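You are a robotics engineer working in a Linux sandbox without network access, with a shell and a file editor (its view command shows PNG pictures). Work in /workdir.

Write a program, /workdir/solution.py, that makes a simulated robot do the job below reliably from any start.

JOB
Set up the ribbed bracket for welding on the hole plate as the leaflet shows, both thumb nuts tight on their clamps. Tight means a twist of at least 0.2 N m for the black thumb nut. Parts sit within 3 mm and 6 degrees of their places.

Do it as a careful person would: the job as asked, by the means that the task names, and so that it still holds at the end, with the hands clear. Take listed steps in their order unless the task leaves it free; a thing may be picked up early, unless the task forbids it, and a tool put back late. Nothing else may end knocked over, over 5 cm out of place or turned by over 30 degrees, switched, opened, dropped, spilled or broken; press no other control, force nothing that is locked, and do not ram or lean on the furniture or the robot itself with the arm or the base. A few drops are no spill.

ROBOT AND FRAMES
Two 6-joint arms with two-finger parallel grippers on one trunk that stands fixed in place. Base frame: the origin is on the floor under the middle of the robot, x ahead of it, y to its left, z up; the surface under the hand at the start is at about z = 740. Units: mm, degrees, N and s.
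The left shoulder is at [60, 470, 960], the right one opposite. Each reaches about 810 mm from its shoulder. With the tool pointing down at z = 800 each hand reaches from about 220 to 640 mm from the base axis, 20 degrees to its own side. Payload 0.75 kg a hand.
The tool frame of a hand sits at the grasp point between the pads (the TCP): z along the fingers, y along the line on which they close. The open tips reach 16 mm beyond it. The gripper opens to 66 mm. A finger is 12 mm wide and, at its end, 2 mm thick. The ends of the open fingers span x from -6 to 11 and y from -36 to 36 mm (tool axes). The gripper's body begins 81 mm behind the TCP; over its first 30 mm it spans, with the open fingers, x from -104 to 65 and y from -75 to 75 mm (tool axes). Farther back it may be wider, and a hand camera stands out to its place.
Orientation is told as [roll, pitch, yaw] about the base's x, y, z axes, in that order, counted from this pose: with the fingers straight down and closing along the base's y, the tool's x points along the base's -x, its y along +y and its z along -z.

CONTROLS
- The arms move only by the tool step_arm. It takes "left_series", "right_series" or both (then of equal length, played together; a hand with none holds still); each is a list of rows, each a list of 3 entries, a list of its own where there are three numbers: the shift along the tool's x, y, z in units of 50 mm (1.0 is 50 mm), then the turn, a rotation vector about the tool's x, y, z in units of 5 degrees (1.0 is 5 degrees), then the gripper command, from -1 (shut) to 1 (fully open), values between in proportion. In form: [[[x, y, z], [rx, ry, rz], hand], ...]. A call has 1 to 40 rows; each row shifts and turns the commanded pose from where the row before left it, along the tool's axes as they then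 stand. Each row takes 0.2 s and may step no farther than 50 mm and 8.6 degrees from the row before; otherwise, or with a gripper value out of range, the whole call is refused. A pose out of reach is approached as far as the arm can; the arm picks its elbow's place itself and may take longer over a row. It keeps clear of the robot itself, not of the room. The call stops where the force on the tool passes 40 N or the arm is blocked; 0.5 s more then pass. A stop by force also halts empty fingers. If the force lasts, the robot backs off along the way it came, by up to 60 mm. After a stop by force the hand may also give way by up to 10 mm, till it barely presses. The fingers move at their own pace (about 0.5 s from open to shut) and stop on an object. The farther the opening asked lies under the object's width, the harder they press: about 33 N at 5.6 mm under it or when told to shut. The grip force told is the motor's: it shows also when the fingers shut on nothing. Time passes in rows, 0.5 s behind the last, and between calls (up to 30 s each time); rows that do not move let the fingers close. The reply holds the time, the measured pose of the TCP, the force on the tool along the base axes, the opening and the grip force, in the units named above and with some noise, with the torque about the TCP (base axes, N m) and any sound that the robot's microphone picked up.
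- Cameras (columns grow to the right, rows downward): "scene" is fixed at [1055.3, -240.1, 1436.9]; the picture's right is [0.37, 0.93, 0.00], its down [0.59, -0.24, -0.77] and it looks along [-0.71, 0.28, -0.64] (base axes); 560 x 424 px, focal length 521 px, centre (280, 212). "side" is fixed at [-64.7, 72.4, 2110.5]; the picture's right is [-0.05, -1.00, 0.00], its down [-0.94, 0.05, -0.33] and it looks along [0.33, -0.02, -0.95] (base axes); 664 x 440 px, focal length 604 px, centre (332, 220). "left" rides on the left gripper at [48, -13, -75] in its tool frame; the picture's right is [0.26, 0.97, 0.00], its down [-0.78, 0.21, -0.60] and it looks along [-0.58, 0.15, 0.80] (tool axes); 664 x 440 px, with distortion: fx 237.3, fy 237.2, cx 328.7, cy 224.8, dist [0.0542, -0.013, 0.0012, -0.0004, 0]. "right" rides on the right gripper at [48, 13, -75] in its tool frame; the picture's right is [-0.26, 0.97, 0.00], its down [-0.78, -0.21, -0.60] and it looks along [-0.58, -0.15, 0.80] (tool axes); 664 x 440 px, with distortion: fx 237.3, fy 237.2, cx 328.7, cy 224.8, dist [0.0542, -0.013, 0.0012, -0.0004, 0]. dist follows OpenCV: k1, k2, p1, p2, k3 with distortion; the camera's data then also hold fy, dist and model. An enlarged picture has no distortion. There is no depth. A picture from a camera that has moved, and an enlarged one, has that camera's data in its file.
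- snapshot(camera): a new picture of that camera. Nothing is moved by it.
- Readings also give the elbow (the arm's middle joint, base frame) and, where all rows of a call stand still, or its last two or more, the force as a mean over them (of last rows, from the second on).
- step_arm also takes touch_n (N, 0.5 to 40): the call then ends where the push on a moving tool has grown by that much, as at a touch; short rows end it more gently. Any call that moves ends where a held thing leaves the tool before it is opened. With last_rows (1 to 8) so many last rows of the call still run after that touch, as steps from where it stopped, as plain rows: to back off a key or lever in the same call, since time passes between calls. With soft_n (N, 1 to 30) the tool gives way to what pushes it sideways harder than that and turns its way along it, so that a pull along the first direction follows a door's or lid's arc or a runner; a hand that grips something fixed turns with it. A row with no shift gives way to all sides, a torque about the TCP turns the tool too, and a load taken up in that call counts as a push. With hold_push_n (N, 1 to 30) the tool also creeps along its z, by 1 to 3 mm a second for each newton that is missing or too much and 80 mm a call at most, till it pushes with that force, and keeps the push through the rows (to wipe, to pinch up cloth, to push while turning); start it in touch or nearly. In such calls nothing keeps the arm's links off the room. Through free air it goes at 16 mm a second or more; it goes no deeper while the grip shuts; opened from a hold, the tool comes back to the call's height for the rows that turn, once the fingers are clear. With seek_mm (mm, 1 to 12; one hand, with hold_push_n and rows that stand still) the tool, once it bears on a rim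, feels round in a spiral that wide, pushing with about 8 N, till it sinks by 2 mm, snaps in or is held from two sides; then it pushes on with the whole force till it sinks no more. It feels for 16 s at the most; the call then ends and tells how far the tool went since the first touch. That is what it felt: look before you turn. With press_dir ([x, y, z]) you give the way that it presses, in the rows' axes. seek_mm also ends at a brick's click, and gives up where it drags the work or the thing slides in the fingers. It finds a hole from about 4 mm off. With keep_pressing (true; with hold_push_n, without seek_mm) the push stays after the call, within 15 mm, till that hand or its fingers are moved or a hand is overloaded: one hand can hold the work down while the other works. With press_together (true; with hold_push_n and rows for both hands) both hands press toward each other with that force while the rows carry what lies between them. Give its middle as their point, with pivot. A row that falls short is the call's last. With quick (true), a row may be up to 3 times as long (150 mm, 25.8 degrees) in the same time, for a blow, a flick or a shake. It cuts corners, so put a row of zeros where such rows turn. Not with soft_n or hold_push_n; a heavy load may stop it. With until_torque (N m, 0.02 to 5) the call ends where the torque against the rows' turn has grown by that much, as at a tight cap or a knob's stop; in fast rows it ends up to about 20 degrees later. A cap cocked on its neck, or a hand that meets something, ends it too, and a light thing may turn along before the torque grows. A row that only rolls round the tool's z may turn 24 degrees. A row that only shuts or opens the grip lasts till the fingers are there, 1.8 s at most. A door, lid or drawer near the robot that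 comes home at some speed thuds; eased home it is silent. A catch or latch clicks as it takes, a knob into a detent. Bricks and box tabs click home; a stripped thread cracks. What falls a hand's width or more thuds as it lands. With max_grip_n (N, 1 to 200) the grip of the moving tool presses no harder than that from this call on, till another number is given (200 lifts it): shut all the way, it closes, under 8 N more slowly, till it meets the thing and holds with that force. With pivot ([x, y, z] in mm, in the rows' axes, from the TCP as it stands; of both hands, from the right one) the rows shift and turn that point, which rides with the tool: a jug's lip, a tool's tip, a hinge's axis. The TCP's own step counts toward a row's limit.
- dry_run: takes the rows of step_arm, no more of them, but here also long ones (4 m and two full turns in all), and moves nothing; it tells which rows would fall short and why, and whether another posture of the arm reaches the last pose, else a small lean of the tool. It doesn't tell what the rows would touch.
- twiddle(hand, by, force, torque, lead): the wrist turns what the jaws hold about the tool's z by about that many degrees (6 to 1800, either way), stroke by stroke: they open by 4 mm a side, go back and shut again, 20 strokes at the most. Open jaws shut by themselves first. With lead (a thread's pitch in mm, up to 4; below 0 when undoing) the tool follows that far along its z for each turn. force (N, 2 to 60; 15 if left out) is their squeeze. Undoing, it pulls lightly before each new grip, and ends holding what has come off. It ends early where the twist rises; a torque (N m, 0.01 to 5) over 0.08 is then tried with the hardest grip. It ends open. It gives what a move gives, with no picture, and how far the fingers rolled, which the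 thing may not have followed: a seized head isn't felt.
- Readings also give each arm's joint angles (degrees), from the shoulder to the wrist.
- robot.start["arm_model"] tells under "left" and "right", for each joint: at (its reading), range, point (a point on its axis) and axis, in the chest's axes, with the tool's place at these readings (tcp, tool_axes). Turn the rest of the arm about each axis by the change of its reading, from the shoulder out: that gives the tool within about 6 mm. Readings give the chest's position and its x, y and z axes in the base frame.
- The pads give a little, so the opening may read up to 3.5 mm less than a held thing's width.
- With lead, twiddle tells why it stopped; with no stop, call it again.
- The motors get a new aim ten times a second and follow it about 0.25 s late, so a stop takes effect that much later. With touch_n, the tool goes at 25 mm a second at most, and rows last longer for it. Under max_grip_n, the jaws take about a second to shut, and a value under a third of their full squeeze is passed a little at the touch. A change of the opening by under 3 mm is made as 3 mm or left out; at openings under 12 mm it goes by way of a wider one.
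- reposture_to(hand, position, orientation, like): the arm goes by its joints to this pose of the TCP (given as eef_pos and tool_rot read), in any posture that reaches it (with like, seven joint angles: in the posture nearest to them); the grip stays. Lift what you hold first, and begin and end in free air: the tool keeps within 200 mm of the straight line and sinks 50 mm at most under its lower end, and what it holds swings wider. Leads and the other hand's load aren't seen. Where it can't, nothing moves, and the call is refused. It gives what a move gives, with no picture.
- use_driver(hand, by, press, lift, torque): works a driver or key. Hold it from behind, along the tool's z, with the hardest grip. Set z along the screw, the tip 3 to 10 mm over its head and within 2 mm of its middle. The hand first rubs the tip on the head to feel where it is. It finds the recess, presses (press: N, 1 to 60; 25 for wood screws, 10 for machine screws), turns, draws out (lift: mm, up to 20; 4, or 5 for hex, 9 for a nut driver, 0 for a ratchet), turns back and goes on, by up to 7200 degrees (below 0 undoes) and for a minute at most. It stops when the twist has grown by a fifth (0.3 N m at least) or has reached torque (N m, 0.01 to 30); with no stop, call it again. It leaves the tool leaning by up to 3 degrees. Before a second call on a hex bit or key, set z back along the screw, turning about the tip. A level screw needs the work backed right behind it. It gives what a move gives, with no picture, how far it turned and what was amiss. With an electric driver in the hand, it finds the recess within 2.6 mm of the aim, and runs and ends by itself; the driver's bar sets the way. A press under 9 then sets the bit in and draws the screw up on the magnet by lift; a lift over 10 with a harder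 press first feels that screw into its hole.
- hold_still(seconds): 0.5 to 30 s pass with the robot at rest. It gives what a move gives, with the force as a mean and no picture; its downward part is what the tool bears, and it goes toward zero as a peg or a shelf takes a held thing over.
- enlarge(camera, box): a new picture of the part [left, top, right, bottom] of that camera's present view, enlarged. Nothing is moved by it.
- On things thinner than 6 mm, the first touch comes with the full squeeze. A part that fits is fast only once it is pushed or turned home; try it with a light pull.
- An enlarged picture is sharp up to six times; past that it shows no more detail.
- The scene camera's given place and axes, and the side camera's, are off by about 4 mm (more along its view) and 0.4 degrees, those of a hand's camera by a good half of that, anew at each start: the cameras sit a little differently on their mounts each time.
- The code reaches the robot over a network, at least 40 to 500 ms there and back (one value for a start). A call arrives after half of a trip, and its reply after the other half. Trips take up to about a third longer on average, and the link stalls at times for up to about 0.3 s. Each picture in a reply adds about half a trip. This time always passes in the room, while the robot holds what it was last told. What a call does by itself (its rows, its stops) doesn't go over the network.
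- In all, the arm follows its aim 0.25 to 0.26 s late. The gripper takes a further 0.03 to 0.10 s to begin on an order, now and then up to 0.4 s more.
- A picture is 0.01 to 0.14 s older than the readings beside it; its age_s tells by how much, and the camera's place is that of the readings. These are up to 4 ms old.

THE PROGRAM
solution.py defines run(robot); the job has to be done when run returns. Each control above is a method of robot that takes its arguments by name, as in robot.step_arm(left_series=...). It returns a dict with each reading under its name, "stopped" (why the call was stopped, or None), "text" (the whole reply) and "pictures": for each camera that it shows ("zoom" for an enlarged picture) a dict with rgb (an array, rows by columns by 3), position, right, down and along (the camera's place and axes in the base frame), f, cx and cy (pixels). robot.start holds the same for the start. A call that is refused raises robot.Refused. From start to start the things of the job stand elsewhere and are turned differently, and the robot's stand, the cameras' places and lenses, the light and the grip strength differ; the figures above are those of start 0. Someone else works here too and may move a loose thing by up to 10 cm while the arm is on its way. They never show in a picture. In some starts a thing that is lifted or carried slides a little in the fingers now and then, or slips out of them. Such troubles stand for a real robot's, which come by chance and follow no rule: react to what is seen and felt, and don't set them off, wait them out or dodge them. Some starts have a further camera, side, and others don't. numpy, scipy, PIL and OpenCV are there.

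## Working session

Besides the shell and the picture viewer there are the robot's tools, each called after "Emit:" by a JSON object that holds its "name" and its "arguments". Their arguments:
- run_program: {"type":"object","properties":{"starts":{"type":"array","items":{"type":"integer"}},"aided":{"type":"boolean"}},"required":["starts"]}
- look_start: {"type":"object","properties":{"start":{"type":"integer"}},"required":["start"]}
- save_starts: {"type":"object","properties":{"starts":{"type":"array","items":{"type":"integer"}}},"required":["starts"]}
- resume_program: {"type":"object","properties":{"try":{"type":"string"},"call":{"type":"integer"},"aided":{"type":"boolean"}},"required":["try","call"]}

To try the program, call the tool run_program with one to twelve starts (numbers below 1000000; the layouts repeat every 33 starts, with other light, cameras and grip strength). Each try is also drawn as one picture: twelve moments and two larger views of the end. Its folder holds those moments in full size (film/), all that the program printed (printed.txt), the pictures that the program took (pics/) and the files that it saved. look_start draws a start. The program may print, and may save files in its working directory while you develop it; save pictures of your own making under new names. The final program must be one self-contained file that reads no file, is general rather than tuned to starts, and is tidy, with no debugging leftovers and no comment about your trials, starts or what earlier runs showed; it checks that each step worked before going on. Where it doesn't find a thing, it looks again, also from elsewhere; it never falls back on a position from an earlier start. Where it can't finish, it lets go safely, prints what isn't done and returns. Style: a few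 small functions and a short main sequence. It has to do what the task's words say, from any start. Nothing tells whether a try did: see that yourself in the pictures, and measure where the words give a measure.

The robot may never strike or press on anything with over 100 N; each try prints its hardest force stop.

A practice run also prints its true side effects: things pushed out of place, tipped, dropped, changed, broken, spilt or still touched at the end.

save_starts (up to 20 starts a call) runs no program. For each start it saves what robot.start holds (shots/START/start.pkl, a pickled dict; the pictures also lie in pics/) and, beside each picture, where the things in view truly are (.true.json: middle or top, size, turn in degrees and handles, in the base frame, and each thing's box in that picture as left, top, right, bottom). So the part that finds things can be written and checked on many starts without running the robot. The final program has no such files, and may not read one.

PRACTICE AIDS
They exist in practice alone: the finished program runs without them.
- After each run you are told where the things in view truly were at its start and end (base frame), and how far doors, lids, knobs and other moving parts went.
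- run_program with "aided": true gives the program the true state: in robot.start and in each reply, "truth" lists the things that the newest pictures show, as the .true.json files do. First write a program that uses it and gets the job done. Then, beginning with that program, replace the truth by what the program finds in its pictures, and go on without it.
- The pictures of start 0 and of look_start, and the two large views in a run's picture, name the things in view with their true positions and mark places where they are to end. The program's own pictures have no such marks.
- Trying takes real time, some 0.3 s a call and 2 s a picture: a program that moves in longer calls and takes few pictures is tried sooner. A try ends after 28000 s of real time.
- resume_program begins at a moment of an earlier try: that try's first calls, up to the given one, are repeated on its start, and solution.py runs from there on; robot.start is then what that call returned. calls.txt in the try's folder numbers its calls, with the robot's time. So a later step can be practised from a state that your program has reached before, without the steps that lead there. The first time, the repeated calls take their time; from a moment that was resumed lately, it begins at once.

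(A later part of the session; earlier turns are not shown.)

```bash
cd /workdir; wc -l src/*.py; cat src/a_geometry.py src/b_things.py
```

```text
   213 src/a_geometry.py
   266 src/b_things.py
   222 src/c_vision.py
   323 src/d_arm.py
   224 src/e_cell.py
   112 src/f_find.py
   197 src/g_plan.py
   476 src/h_job.py
   206 src/z_debug.py
  2239 total
"""Sets up the ribbed bracket on the hole plate, as the leaflet shows.

Things are found by laying edge models of them on camera pictures. All poses are 4 x 4 matrices in the station's
frame: origin in the middle of the hole plate's top, x away from the robot, y along the plate, z up; mm and degrees.
"""
import copy
import itertools
from contextlib import suppress

import cv2
import numpy as np
from numpy.linalg import inv, norm
from scipy.spatial import ConvexHull, cKDTree
from scipy.spatial.transform import Rotation

# ---------------------------------------------------------------- poses

UP = np.array([0.0, 0.0, 1.0])
SAME = np.eye(4)


def rot(vector):
    return Rotation.from_rotvec(np.radians(vector)).as_matrix()


def rotvec(matrix):
    return np.degrees(Rotation.from_matrix(matrix).as_rotvec())


def frame(axes=np.eye(3), origin=(0, 0, 0)):
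    pose = np.eye(4)
    pose[:3, :3], pose[:3, 3] = axes, origin
    return pose


def shift(*offset):
    return frame(origin=offset)


def turn(axis, degrees):
    """A turn about axis 0, 1 or 2; an array of angles gives an array of turns."""
    radians, i, j = np.radians(degrees), (axis + 1) % 3, (axis + 2) % 3
    pose = np.tile(SAME, (*np.shape(radians), 1, 1))
    pose[..., i, i] = pose[..., j, j] = np.cos(radians)
    pose[..., j, i], pose[..., i, j] = np.sin(radians), -np.sin(radians)
    return pose


def apply(pose, points):
    """The points moved by a pose, or by each of an array of poses."""
    origin = pose[..., None, :3, 3] if pose.ndim > 2 else pose[:3, 3]
    return np.asarray(points, float) @ np.swapaxes(pose[..., :3, :3], -1, -2) + origin


def unit(vectors):
    return vectors / np.maximum(norm(vectors, axis=-1, keepdims=True), 1e-9)


def motion(step, about=np.zeros(3)):
    """The motion of a step (shift, rotation vector) that turns about the given point."""
    return frame(rot(step[3:]), about + step[:3]) @ shift(*-about)


def gap(start, end):
    """The step (shift, rotation vector) that leads from one pose to another."""
    return np.r_[end[:3, 3] - start[:3, 3], rotvec(end[:3, :3] @ start[:3, :3].T)]


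def angle(a, b):
    return np.degrees(np.arccos(np.clip((a * b).sum(-1), -1, 1)))


def ramp(value, start, full):
    """0 up to start, 1 at full, and growing on from there."""
    return np.maximum((value - start) / (full - start), 0)


def doubt(shifts, turns, axes=SAME):
    """A spread: one column for each way in which a pose may be off by one sigma, along and about the given axes."""
    return np.kron(np.eye(2), axes[:3, :3]) * np.r_[np.broadcast_to(shifts, 3), np.broadcast_to(turns, 3)]


# ---------------------------------------------------------------- shapes

def outline(length, width, radius=0.0, x=0.0, y=0.0):
    """A rectangle with rounded corners, anticlockwise."""
    steps = np.linspace(0, 90, 7) if radius else [45]
    return np.array([(x + sx * (length / 2 - radius) + radius * np.cos(np.radians(90 * k + a)),
                      y + sy * (width / 2 - radius) + radius * np.sin(np.radians(90 * k + a)))
                     for k, (sx, sy) in enumerate([(1, 1), (-1, 1), (-1, -1), (1, -1)]) for a in steps])


def circle(diameter, x=0.0, y=0.0):
    a = np.linspace(0, 2 * np.pi, 40, endpoint=False)
    return np.c_[x + diameter / 2 * np.cos(a), y + diameter / 2 * np.sin(a)]


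def side_normals(loop):
    along = unit(np.roll(loop, -1, 0) - loop)
    return np.c_[along[:, 1], -along[:, 0], np.zeros(len(loop))]


def inset(loop, by):
    after = side_normals(loop)[:, :2]
    before = np.roll(after, 1, 0)
    return loop - by * (after + before) / (1 + (after * before).sum(1, keepdims=True))


class Slab:
    """Loops (points, lower chamfer, upper chamfer) extruded from z0 to z1; all but the first are holes."""
    CELL, RIM = 0.2, 8.0

    def __init__(self, loops, z0, z1, place=SAME):
        self.loops = [(p if i == 0 else p[::-1], lo, hi) for i, (p, lo, hi) in enumerate(loops)]
        self.z0, self.z1, self.place = z0, z1, place
        self.low, self.high = np.r_[loops[0][0].min(0), z0], np.r_[loops[0][0].max(0), z1]
        self.fields = [self.field([inset(p, (lo, 0, hi)[k]) for p, lo, hi in self.loops]) for k in range(3)]

    def field(self, loops):
        size = np.ceil((self.high - self.low + 2 * self.RIM)[:2] / self.CELL).astype(int) + 1
        solid = np.zeros(size[::-1], np.uint8)
        corners = [np.round((p - self.low[:2] + self.RIM) / self.CELL * 16).astype(np.int32) for p in loops]
        cv2.fillPoly(solid, corners, 1, shift=4)
        return (cv2.distanceTransform(1 - solid, cv2.DIST_L2, 5) - cv2.distanceTransform(solid, cv2.DIST_L2, 5)) * self.CELL

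    def distance(self, points):
        """Signed distance of points given in the slab's own frame."""
        flat = points[..., :2] - self.low[:2] + self.RIM
        near = np.clip(flat, 0, (np.array(self.fields[0].shape[::-1]) - 1) * self.CELL)
        col, row = np.moveaxis(np.round(near / self.CELL).astype(int), -1, 0)
        lower, middle, upper = (f[row, col] for f in self.fields)
        under, over = self.z0 - points[..., 2], points[..., 2] - self.z1
        return np.maximum.reduce([middle + norm(flat - near, axis=-1), under, over,
                                  (lower + under) * 0.707, (upper + over) * 0.707])

    def hides(self, points, eye):
        """Which of the points it hides from the eye (both in its own frame)."""
        rays = eye - points + 1e-9
        a, b = (self.low - points) / rays, (self.high - points) / rays
        enter, leave = np.minimum(a, b).max(1).clip(0), np.maximum(a, b).min(1).clip(None, 1)
        hidden = enter < leave
        share = enter[hidden, None] + (leave - enter)[hidden, None] * np.linspace(0.12, 0.995, 14) ** 2
        hidden[hidden] = (self.distance(points[hidden, None] + share[..., None] * rays[hidden, None]) < -0.05).any(1)
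        return hidden

    def solid(self):
        """Points that fill it, 2 mm apart at most."""
        axes = [np.linspace(lo + 0.2, hi - 0.2, int((hi - lo) / 2) + 2) for lo, hi in zip(self.low, self.high)]
        points = np.stack(np.meshgrid(*axes), -1).reshape(-1, 3)
        return apply(self.place, points[self.distance(points) < 0.4])

    def edges(self, spacing):
        """Samples of its edges, as rows of: point, tangent, the two faces' normals, 1 for a crease."""
        rows = []
        for loop, lo, hi in self.loops:
            walls = side_normals(loop)
            for z, chamfer, cap in ((self.z0, lo, -UP), (self.z1, hi, UP)):
                caps, bevels = np.tile(cap, (len(loop), 1)), unit(walls + cap)
                rims = [(0, 0, walls, caps)] if not chamfer else [(chamfer, 0, bevels, caps), (0, chamfer, walls, bevels)]
                for inward, back, first, second in rims:
                    rows.append(rim_samples(inset(loop, inward), z - cap[2] * back, first, second, spacing))
            height = self.z1 - hi - self.z0 - lo
            count = max(1, round(height / spacing))
            for z in self.z0 + lo + height * (np.arange(count) + 0.5) / count:
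                before = np.roll(walls, 1, 0)
                rows.append(np.c_[loop, np.full(len(loop), z), np.tile(UP, (len(loop), 1)), walls, before,
                                  (walls * before).sum(1) < 0.85])
        rows = np.vstack(rows)
        axes = [rows[:, k:k + 3] @ self.place[:3, :3].T for k in (3, 6, 9)]
        return np.c_[apply(self.place, rows[:, :3]), *axes, rows[:, 12]]


def rim_samples(loop, z, first, second, spacing):
    sides = np.roll(loop, -1, 0) - loop
    lengths = norm(sides, axis=1)
    ends = np.cumsum(lengths)
    count = max(12, round(ends[-1] / spacing))
    at = (np.arange(count) + 0.37) * ends[-1] / count
    k = np.searchsorted(ends, at)
    points = loop[k] + unit(sides[k]) * (at - ends[k] + lengths[k])[:, None]
    return np.c_[points, np.full(count, z), unit(sides[k]), np.zeros(count), first[k], second[k], np.ones(count)]


class Shape:
    """A rigid body made of slabs."""

    def __init__(self, *slabs, spacing=1.2):
        self.slabs = slabs
        self.edges = np.vstack([slab.edges(spacing) for slab in slabs])
        self.solid = np.vstack([slab.solid() for slab in slabs])
        self.corners = self.edges[ConvexHull(self.edges[:, :3]).vertices, :3]
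        self.middle = self.solid.mean(0)
        self.radius = norm(self.corners - self.middle, axis=1).max()

    def distance(self, points):
        return np.min([slab.distance(apply(inv(slab.place), points)) for slab in self.slabs], axis=0)

    def hides(self, pose, points, eye):
        backs = [inv(pose @ slab.place) for slab in self.slabs]
        return np.any([slab.hides(apply(b, points), apply(b, eye)) for slab, b in zip(self.slabs, backs)], axis=0)


def hull_points(corners, spacing):
    """Points that cover the surface of the corners' convex hull."""
    points = [corners]
    for a, b, c in corners[ConvexHull(corners).simplices]:
        count = int(norm([a - b, b - c, c - a], axis=1).max() / spacing) + 1
        shares = np.array([(i, j) for i in range(count + 1) for j in range(count + 1 - i)]) / count
        points.append(a + shares @ [b - a, c - a])
    points = np.vstack(points)
    return points[np.unique(np.round(points / spacing), axis=0, return_index=True)[1]]


# ---------------------------------------------------------------- the gripper (tool axes)

TIP = np.array([3.0, 0.0, 16.0])
OPEN = 66.0
FINGER = [(16, -2, 8, 0, 3), (-15, -13.5, 14.5, 3, 16.5), (-34, -21, 19, 4.8, 22), (-43, -26, 28, 5.7, 24),
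          (-53, -30, 29, 6.5, 25), (-72, -25, 22, 7, 26)]  # sections: z, x from, x to, y from, y to
BODY = [([(-26, -72), (24, -72), (32, -94), (32, -101), (-36, -101), (-36, -94)], 76),
        ([(-40, -100), (-104, -92), (-116, -118), (-74, -139), (-40, -133)], 25),
        ([(20, -86), (46, -75), (57, -69), (66, -84), (52, -93), (20, -93)], 22),
        ([(-36, -101), (20, -101), (38, -135), (38, -200), (-30, -200)], 32)]  # outlines in x and z, half widths
FINGER_BLOCKS = [(np.array([(x, side * y, z) for z, *span in pair for x in span[:2] for y in span[2:]], float), side)
                 for pair in zip(FINGER, FINGER[1:]) for side in (-1, 1)]
BLOCKS = FINGER_BLOCKS + [(np.array([(x, y, z) for x, z in loop for y in (-half, half)], float), 0) for loop, half in BODY]
SKIN = np.vstack([np.c_[points, np.full(len(points), side)] for corners, side in BLOCKS
                  for points in [hull_points(corners, np.interp(corners[:, 2].max(), [-100, -30, 16], [18, 10, 4]))]])
SKIN_ROOM = np.minimum((TIP[2] - SKIN[:, 2]) * 0.06, 6)


def gripper_skin(opening):
    """Points on the gripper at an opening, or at each of an array of openings."""
    return SKIN[:, :3] + np.multiply.outer(opening, np.outer(SKIN[:, 3], [0, 0.5, 0]))


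HULL = gripper_skin(OPEN)[ConvexHull(gripper_skin(OPEN)).vertices]


class Fingertips:
    """The edges of the open fingertips that the hand's own camera sees; it can be fitted like a Shape."""

    def __init__(self):
        lines = [((7.8, 0, 16), (-1.6, 0, 16), 12), ((-1.6, 0, 16), (-21.9, 5.6, -40), 50), ((7.8, 3.1, 16), (14.2, 16.4, -15), 30)]
        rows = []
        for side, (start, end, count) in itertools.product((-1, 1), lines):
            start, end = ((np.array(p) + [0, OPEN / 2, 0]) * [1, side, 1] for p in (start, end))
            rows += [np.r_[start + share * (end - start), unit(end - start), UP, -UP, 1] for share in np.linspace(0.08, 0.92, count)]
        self.edges = np.array(rows)

    def hides(self, pose, points, eye):
        return np.zeros(len(points), bool)


# ---------------------------------------------------------------- the station and the parts

TABLE = -25.0
ACROSS = turn(2, 90)
ON_EDGE = turn(0, 90)
DOWN = turn(1, 180)
STUD_HEIGHT = 28.6

HOLE_PLATE = Shape(Slab([(outline(140, 290, 5), 0, 0)] + [(circle(16.3, x, y), 0, 1.05) for x in (-50, 0, 50)
                                                          for y in range(-125, 126, 50) if x or abs(y) < 100], TABLE, 0),
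                   *(Slab([(circle(8, 0, y), 0, 1.1)], 0, STUD_HEIGHT) for y in (-125, 125)), spacing=2)
RACK_SLOTS = {"web": [shift(-20, 290, -15.5) @ ACROSS], "rib": [shift(58, 290 + y, -20) for y in (-66, -22, 22, 66)]}
FURNITURE = [(25, 290, 150, 200, 5), (-20, 290, 14, 112, 24), *((58, 290 + y, 58, 14, 22) for y in (-66, -22, 22, 66)),
             (-140, 220, 44, 220, 10), (-150, 35.5, 93, 19, 10), (-15, -265, 300, 16, 10), (-15, -355, 300, 16, 10)]  # x, y, sizes
FURNITURE_BLOCKS = [np.array([(*corner, TABLE + z) for corner in outline(length, width, 0, x, y) for z in (0, height)])
                    for x, y, length, width, height in FURNITURE]
LEAFLET_BLOCK = np.array([(x, y, z) for x, z in ((230, TABLE), (330, TABLE), (350, 200)) for y in (-260, 260)])
TABLE_AREA = np.array([(-250, -560), (290, 560)])


def plate_shape(length, thickness, hole, hole_at, slotted):
    holes = [(circle(hole, x), 0.75, 0.75) for x in (-hole_at, hole_at)]
    slots = [(outline(20.4, 4.4, 0, x), 0.75, 0.75) for x in (-32, 32) if slotted]
    return Shape(Slab([(outline(length, 56, 5), 0, 0), *holes, *slots], 0, thickness), spacing=1.6)


def sheet_shape(half):
    """An upright sheet, 4 mm thick, from the right half of its outline."""
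    half = np.array(half, float)
    return Shape(Slab([(np.vstack([half, half[::-1] * [-1, 1]]), 0.15, 0.15)], -1.95, 1.95, ON_EDGE))


def web_shape():
    tab = [(22, 0), (22, -3.5), (23, -4.5), (41, -4.5), (42, -3.5), (42, 0)]
    slot = [(3.7, 50), (2.3, 48.6), (2.3, 24.7), (-2.3, 24.7), (-2.3, 48.6), (-3.7, 50)]
    return sheet_shape([*tab, (62, 0), (62, 50), *((48 + x, z) for x, z in slot), *((x, 50 - z) for x, z in tab[::-1]),
                        *((16 + x, z) for x, z in slot)])


class Grasp:
    """A way to hold a part: the tool's pose in the part's frame, the width held and what speaks against it.

    With a roll, the tool comes at the part askew, and the part tilts into line as the fingers close.
    """

    def __init__(self, point, closing, pitch, depth, width, cost, slack=13, roll=0):
        self.pose, self.approach = (shift(*point) @ closing @ turn(0, askew) @ turn(1, pitch) @ DOWN @ shift(*(depth * UP - TIP))
                                    for askew in (0, roll))
        self.point, self.width, self.cost = np.array(point, float), width, cost
        self.opening = min(width + slack, OPEN)

    def slipped(self, pose):
        """The same grasp with the tool in another pose on the part."""
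        grasp = copy.copy(self)
        grasp.pose = grasp.approach = pose
        return grasp


def pinches(point, width, depth=3.0, closing=SAME, cost=0.0, pitches=range(-180, 180, 10)):
    """Grasps that close along the y of the closing axes, leaning about that line by each of the pitches."""
    return [Grasp(point, closing, pitch, depth, width, cost) for pitch in pitches]


def nips(top, width, closing=SAME):
    """Shallow, leaning grasps at a part's top, for where the fingers have no room to get further down."""
    return [Grasp(top + higher * UP, closing, side * pitch, 4.5, width, 3 + higher, 9)
            for higher in (-2.5, 0, 2) for side in (-1, 1) for pitch in range(25, 56, 5)]


def edge_pinches(point, width, thickness, closing=SAME, cost=0.0):
    """Grasps across a plate from the z side of the closing axes, the fingertips level with its far face or past it."""
    return [Grasp(point, closing, pitch, (thickness / 2 + past - 5 * abs(np.sin(lean))) / np.cos(lean), width, cost + shallow)
            for pitch in range(-55, 56, 5) for lean in [np.radians(pitch)] for past, shallow in ((-0.6, 3), (3, 0.5), (5.5, 0))]


class Kind:
    """What is known of a kind of part.

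    turns: its symmetries; rests: the attitudes in which it can lie, the usual one first; entry: the height over its
    place at which it meets its mate; play: the sideways error allowed there; drop: how far it may slide down by itself;
    holes: the middles of the holes in its upper face.
    """

    def __init__(self, name, shape, mass, tint, turns, rests, grasps, entry, play, drop=0.0, holes=()):
        self.name, self.shape, self.mass, self.tint, self.turns = name, shape, mass, tint, np.array(turns)
        self.entry, self.play, self.drop, self.holes = entry, play, drop, np.array(holes, float)
        self.rests = [shift(*-apply(rest, shape.middle)[:2], -apply(rest, shape.corners)[:, 2].min()) @ rest for rest in rests]
        self.height = apply(self.rests[0], shape.corners)[:, 2].max()
        self.grasps = [grasp for grasp in grasps if self.admits(grasp)]
        self.costs = np.array([grasp.cost for grasp in self.grasps])

    def admits(self, grasp):
        skin = apply(grasp.pose, gripper_skin(grasp.width + 3))
        return (self.shape.distance(skin) > 0.3 + SKIN_ROOM * (SKIN[:, 3] == 0)).all()


def plate_kind(name, length, thickness, hole, hole_at, mass, tint, entry, play, drop):
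    grasps = [grasp for x in (0, -7, 7, -14, 14, -24, 24)
              for grasp in edge_pinches((x, 0, thickness / 2), 56, thickness, cost=(x / 12) ** 2)]
    return Kind(name, plate_shape(length, thickness, hole, hole_at, tint == "steel"), mass, tint, HALF_TURNS, [SAME], grasps,
                entry, play, drop, holes=[(x, 0, thickness) for x in (-hole_at, hole_at)])


def sheet_grasps(places, spans):
    """Grasps by the faces at the given places, and by the edges (closing axes, width) for a sheet that lies flat."""
    faces = [grasp for x, z in places for grasp in pinches((x, 0, z), 4, 5, cost=abs(x) / 30, pitches=range(-90, 91, 5))]
    return faces + [grasp for closing, width in spans for side in (0, 180)
                    for grasp in edge_pinches((0, 0, 25), width, 4, ON_EDGE @ turn(0, side) @ closing, cost=3)[::3]]


def round_grasps(diameter, middle, top):
    askew = [Grasp((top - lower) * UP, turn(2, yaw), side * pitch, 4.5, diameter, 7 - lower, 8, roll) for lower in (0, 2)
             for yaw in (0, 7.5) for side in (-1, 1) for pitch in range(30, 51, 5) for roll in (-10, 10)]
    return (pinches(middle * UP, diameter, pitches=range(-110, 111, 5)) + pinches((top - 8) * UP, diameter, pitches=range(115, 246, 5))
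            + nips(top * UP, diameter) + askew)


def clamp_grasps():
    """Grasps across the strap clamp's width, length and thickness."""
    return (pinches((6, 0, 15.5), 24, 3) + pinches((6, 0, 15.5), 24, 3, turn(2, 180)) + nips(np.array([6, 0, 21]), 24)
            + [grasp for closing in (ACROSS, inv(ACROSS)) for z in (15, 17.5) for grasp in pinches((8.5, 0, z), 55, 2, closing, 3)]
            + [grasp for side in (90, -90) for grasp in pinches((10, 0, 15), 12, 3, turn(0, side), cost=3)])


HALF_TURNS = turn(2, [0, 180])
SPINS = turn(2, np.arange(0, 360, 15))
LYING, UPTURNED = turn(1, 90), turn(1, 180)
FLAT = [turn(0, 90)]

PIN = Kind("locating pin", Shape(Slab([(circle(16), 1.5, 1.5)], 0, 52)), 0.08, "brass",
           [*SPINS, *(shift(0, 0, 52) @ UPTURNED @ SPINS)], [SAME, LYING], pinches((0, 0, 40), 16, 4), 25, 1.4, drop=4)
COPPER = plate_kind("copper plate", 200, 4, 16.5, 75, 0.39, "copper", 27, 1.4, 6)
FOOT = plate_kind("foot plate", 200, 5, 16.5, 75, 0.41, "steel", 23, 1.4, 6)
TOP = plate_kind("top plate", 150, 6, 12.5, 59, 0.37, "steel", 4.5, 0.8, 0)
CLAMP = Kind("strap clamp", Shape(Slab([(outline(55, 24, 3, 8.5), 0, 0), (circle(8.5), 0.6, 0.6)], 9, 21),
                                  Slab([(outline(8.5, 22, 0, -14.5), 0, 0)], 0, 9)), 0.1, "orange",
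             [SAME], [turn(1, 11), turn(0, 90), turn(0, -90), UPTURNED, turn(1, -90)],
             clamp_grasps(), STUD_HEIGHT - 9, 1.1, 6, holes=[(0, 0, 21)])
NUT = Kind("thumb nut", Shape(Slab([(circle(27.4), 0, 0), (circle(8.4), 0, 0.5)], 5, 16),
                              Slab([(circle(18), 0, 0), (circle(8.4), 0.5, 0)], 0, 5)), 0.04, "black",
           SPINS, [SAME, LYING], round_grasps(27.4, 11, 16), STUD_HEIGHT - 21, 0.8, holes=[(0, 0, 16)])
WEB = Kind("web", web_shape(), 0.19, "steel", HALF_TURNS, FLAT,
           sheet_grasps([(0, 35), (-30, 37), (30, 37)], [(SAME, 50)]), 4.5, 0.8)
RIB = Kind("rib", sheet_shape([(2.3, 25.3), (2.3, 1.4), (3.7, 0), (27, 0), (27, 50)]), 0.08, "steel", HALF_TURNS,
           FLAT, sheet_grasps([(0, 39), (-13, 39), (13, 39)], [(SAME, 50), (ACROSS, 54), (inv(ACROSS), 54)]), 50, 1.0)
BOSS = Kind("weld boss", Shape(Slab([(circle(22), 0, 0.8), (circle(8), 0, 0.6)], 0, 14),
                               Slab([(circle(12), 1.2, 0), (circle(8), 0.3, 0)], -6, 0)), 0.04, "steel",
            SPINS, [SAME, LYING], round_grasps(22, 8, 14), 6, 1.0, holes=[(0, 0, 14)])

WAISTS = {NUT: 10.5, BOSS: 7.0}  # the height of the middle of the wide part

LEAFLET = [(PIN, [shift(0, y, TABLE) for y in (-75, 75)]),
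           (COPPER, [ACROSS]),
           (FOOT, [shift(0, 0, 4) @ ACROSS]),
           (CLAMP, [shift(0, -125, 0) @ ACROSS, shift(0, 125, 0) @ inv(ACROSS)]),
           (NUT, [shift(0, y, 21) for y in (-125, 125)]),
           (WEB, [shift(0, 0, 9) @ ACROSS]),
           (RIB, [shift(0, y, 9) for y in (-48, -16, 16, 48)]),
           (TOP, [shift(0, 0, 59) @ ACROSS]),
           (BOSS, [shift(0, y, 65) for y in (-59, 59)])]


class Part:
    """One part: its pose (None while it is lost), the pose that it was lost from, and the place that it is fitted in."""

    def __init__(self, kind):
        self.kind, self.failures, self.tight = kind, 0, False
        self.pose = self.last_pose = self.place = None

    def lose(self):
        self.pose, self.last_pose = None, self.pose

    def ground(self):
        """Raise a pose that was measured as reaching into the table."""
        if self.pose is not None:
            self.pose = shift(0, 0, max(TABLE - apply(self.pose, self.kind.shape.corners)[:, 2].min(), 0)) @ self.pose

    @property
    def body(self):
        return self.kind.shape, self.pose

    @property
    def middle(self):
        return apply(self.pose, self.kind.shape.middle)


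def spins_freely(kind, pose):
    return len(kind.turns) > 2 and abs(pose[2, 2]) > 0.95


def turned_over(kind, pose):
    """A nut or a boss with its wide part in the same spot, and its collar on the other side."""
    return pose @ shift(0, 0, 2 * WAISTS[kind]) @ UPTURNED


def nearest_twin(kind, place, pose):
    """Of the poses that count as the place, the one nearest to the given pose."""
    twin = min(place @ kind.turns, key=lambda twin: norm(gap(twin, pose)[3:]))
    return twin @ turn(2, gap(SAME, inv(twin) @ pose)[5]) if spins_freely(kind, twin) else twin


def misfit(kind, pose, place):
    """How far a part's corners are from where they are in the place: sideways, and in height."""
    offsets = abs(apply(pose, kind.shape.corners) - apply(nearest_twin(kind, place, pose), kind.shape.corners))
    return norm(offsets[:, :2], axis=1).max(), offsets[:, 2].max()


def sits(part, place):
    return max(misfit(part.kind, part.pose, place)) < 2.5


def engaged(part, place):
    """Whether a part is on or in its mate, so that it only has to be pushed or screwed further down."""
    sideways, upward = (np.inf, np.inf) if place is None else misfit(part.kind, part.pose, place)
    return sideways < 4 and upward < part.kind.entry + (3 if part.kind is NUT else -6)


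class Mishap(Exception):
    """A step did not go as planned."""


class Halt(Mishap):
    """The robot has stopped a move."""
```

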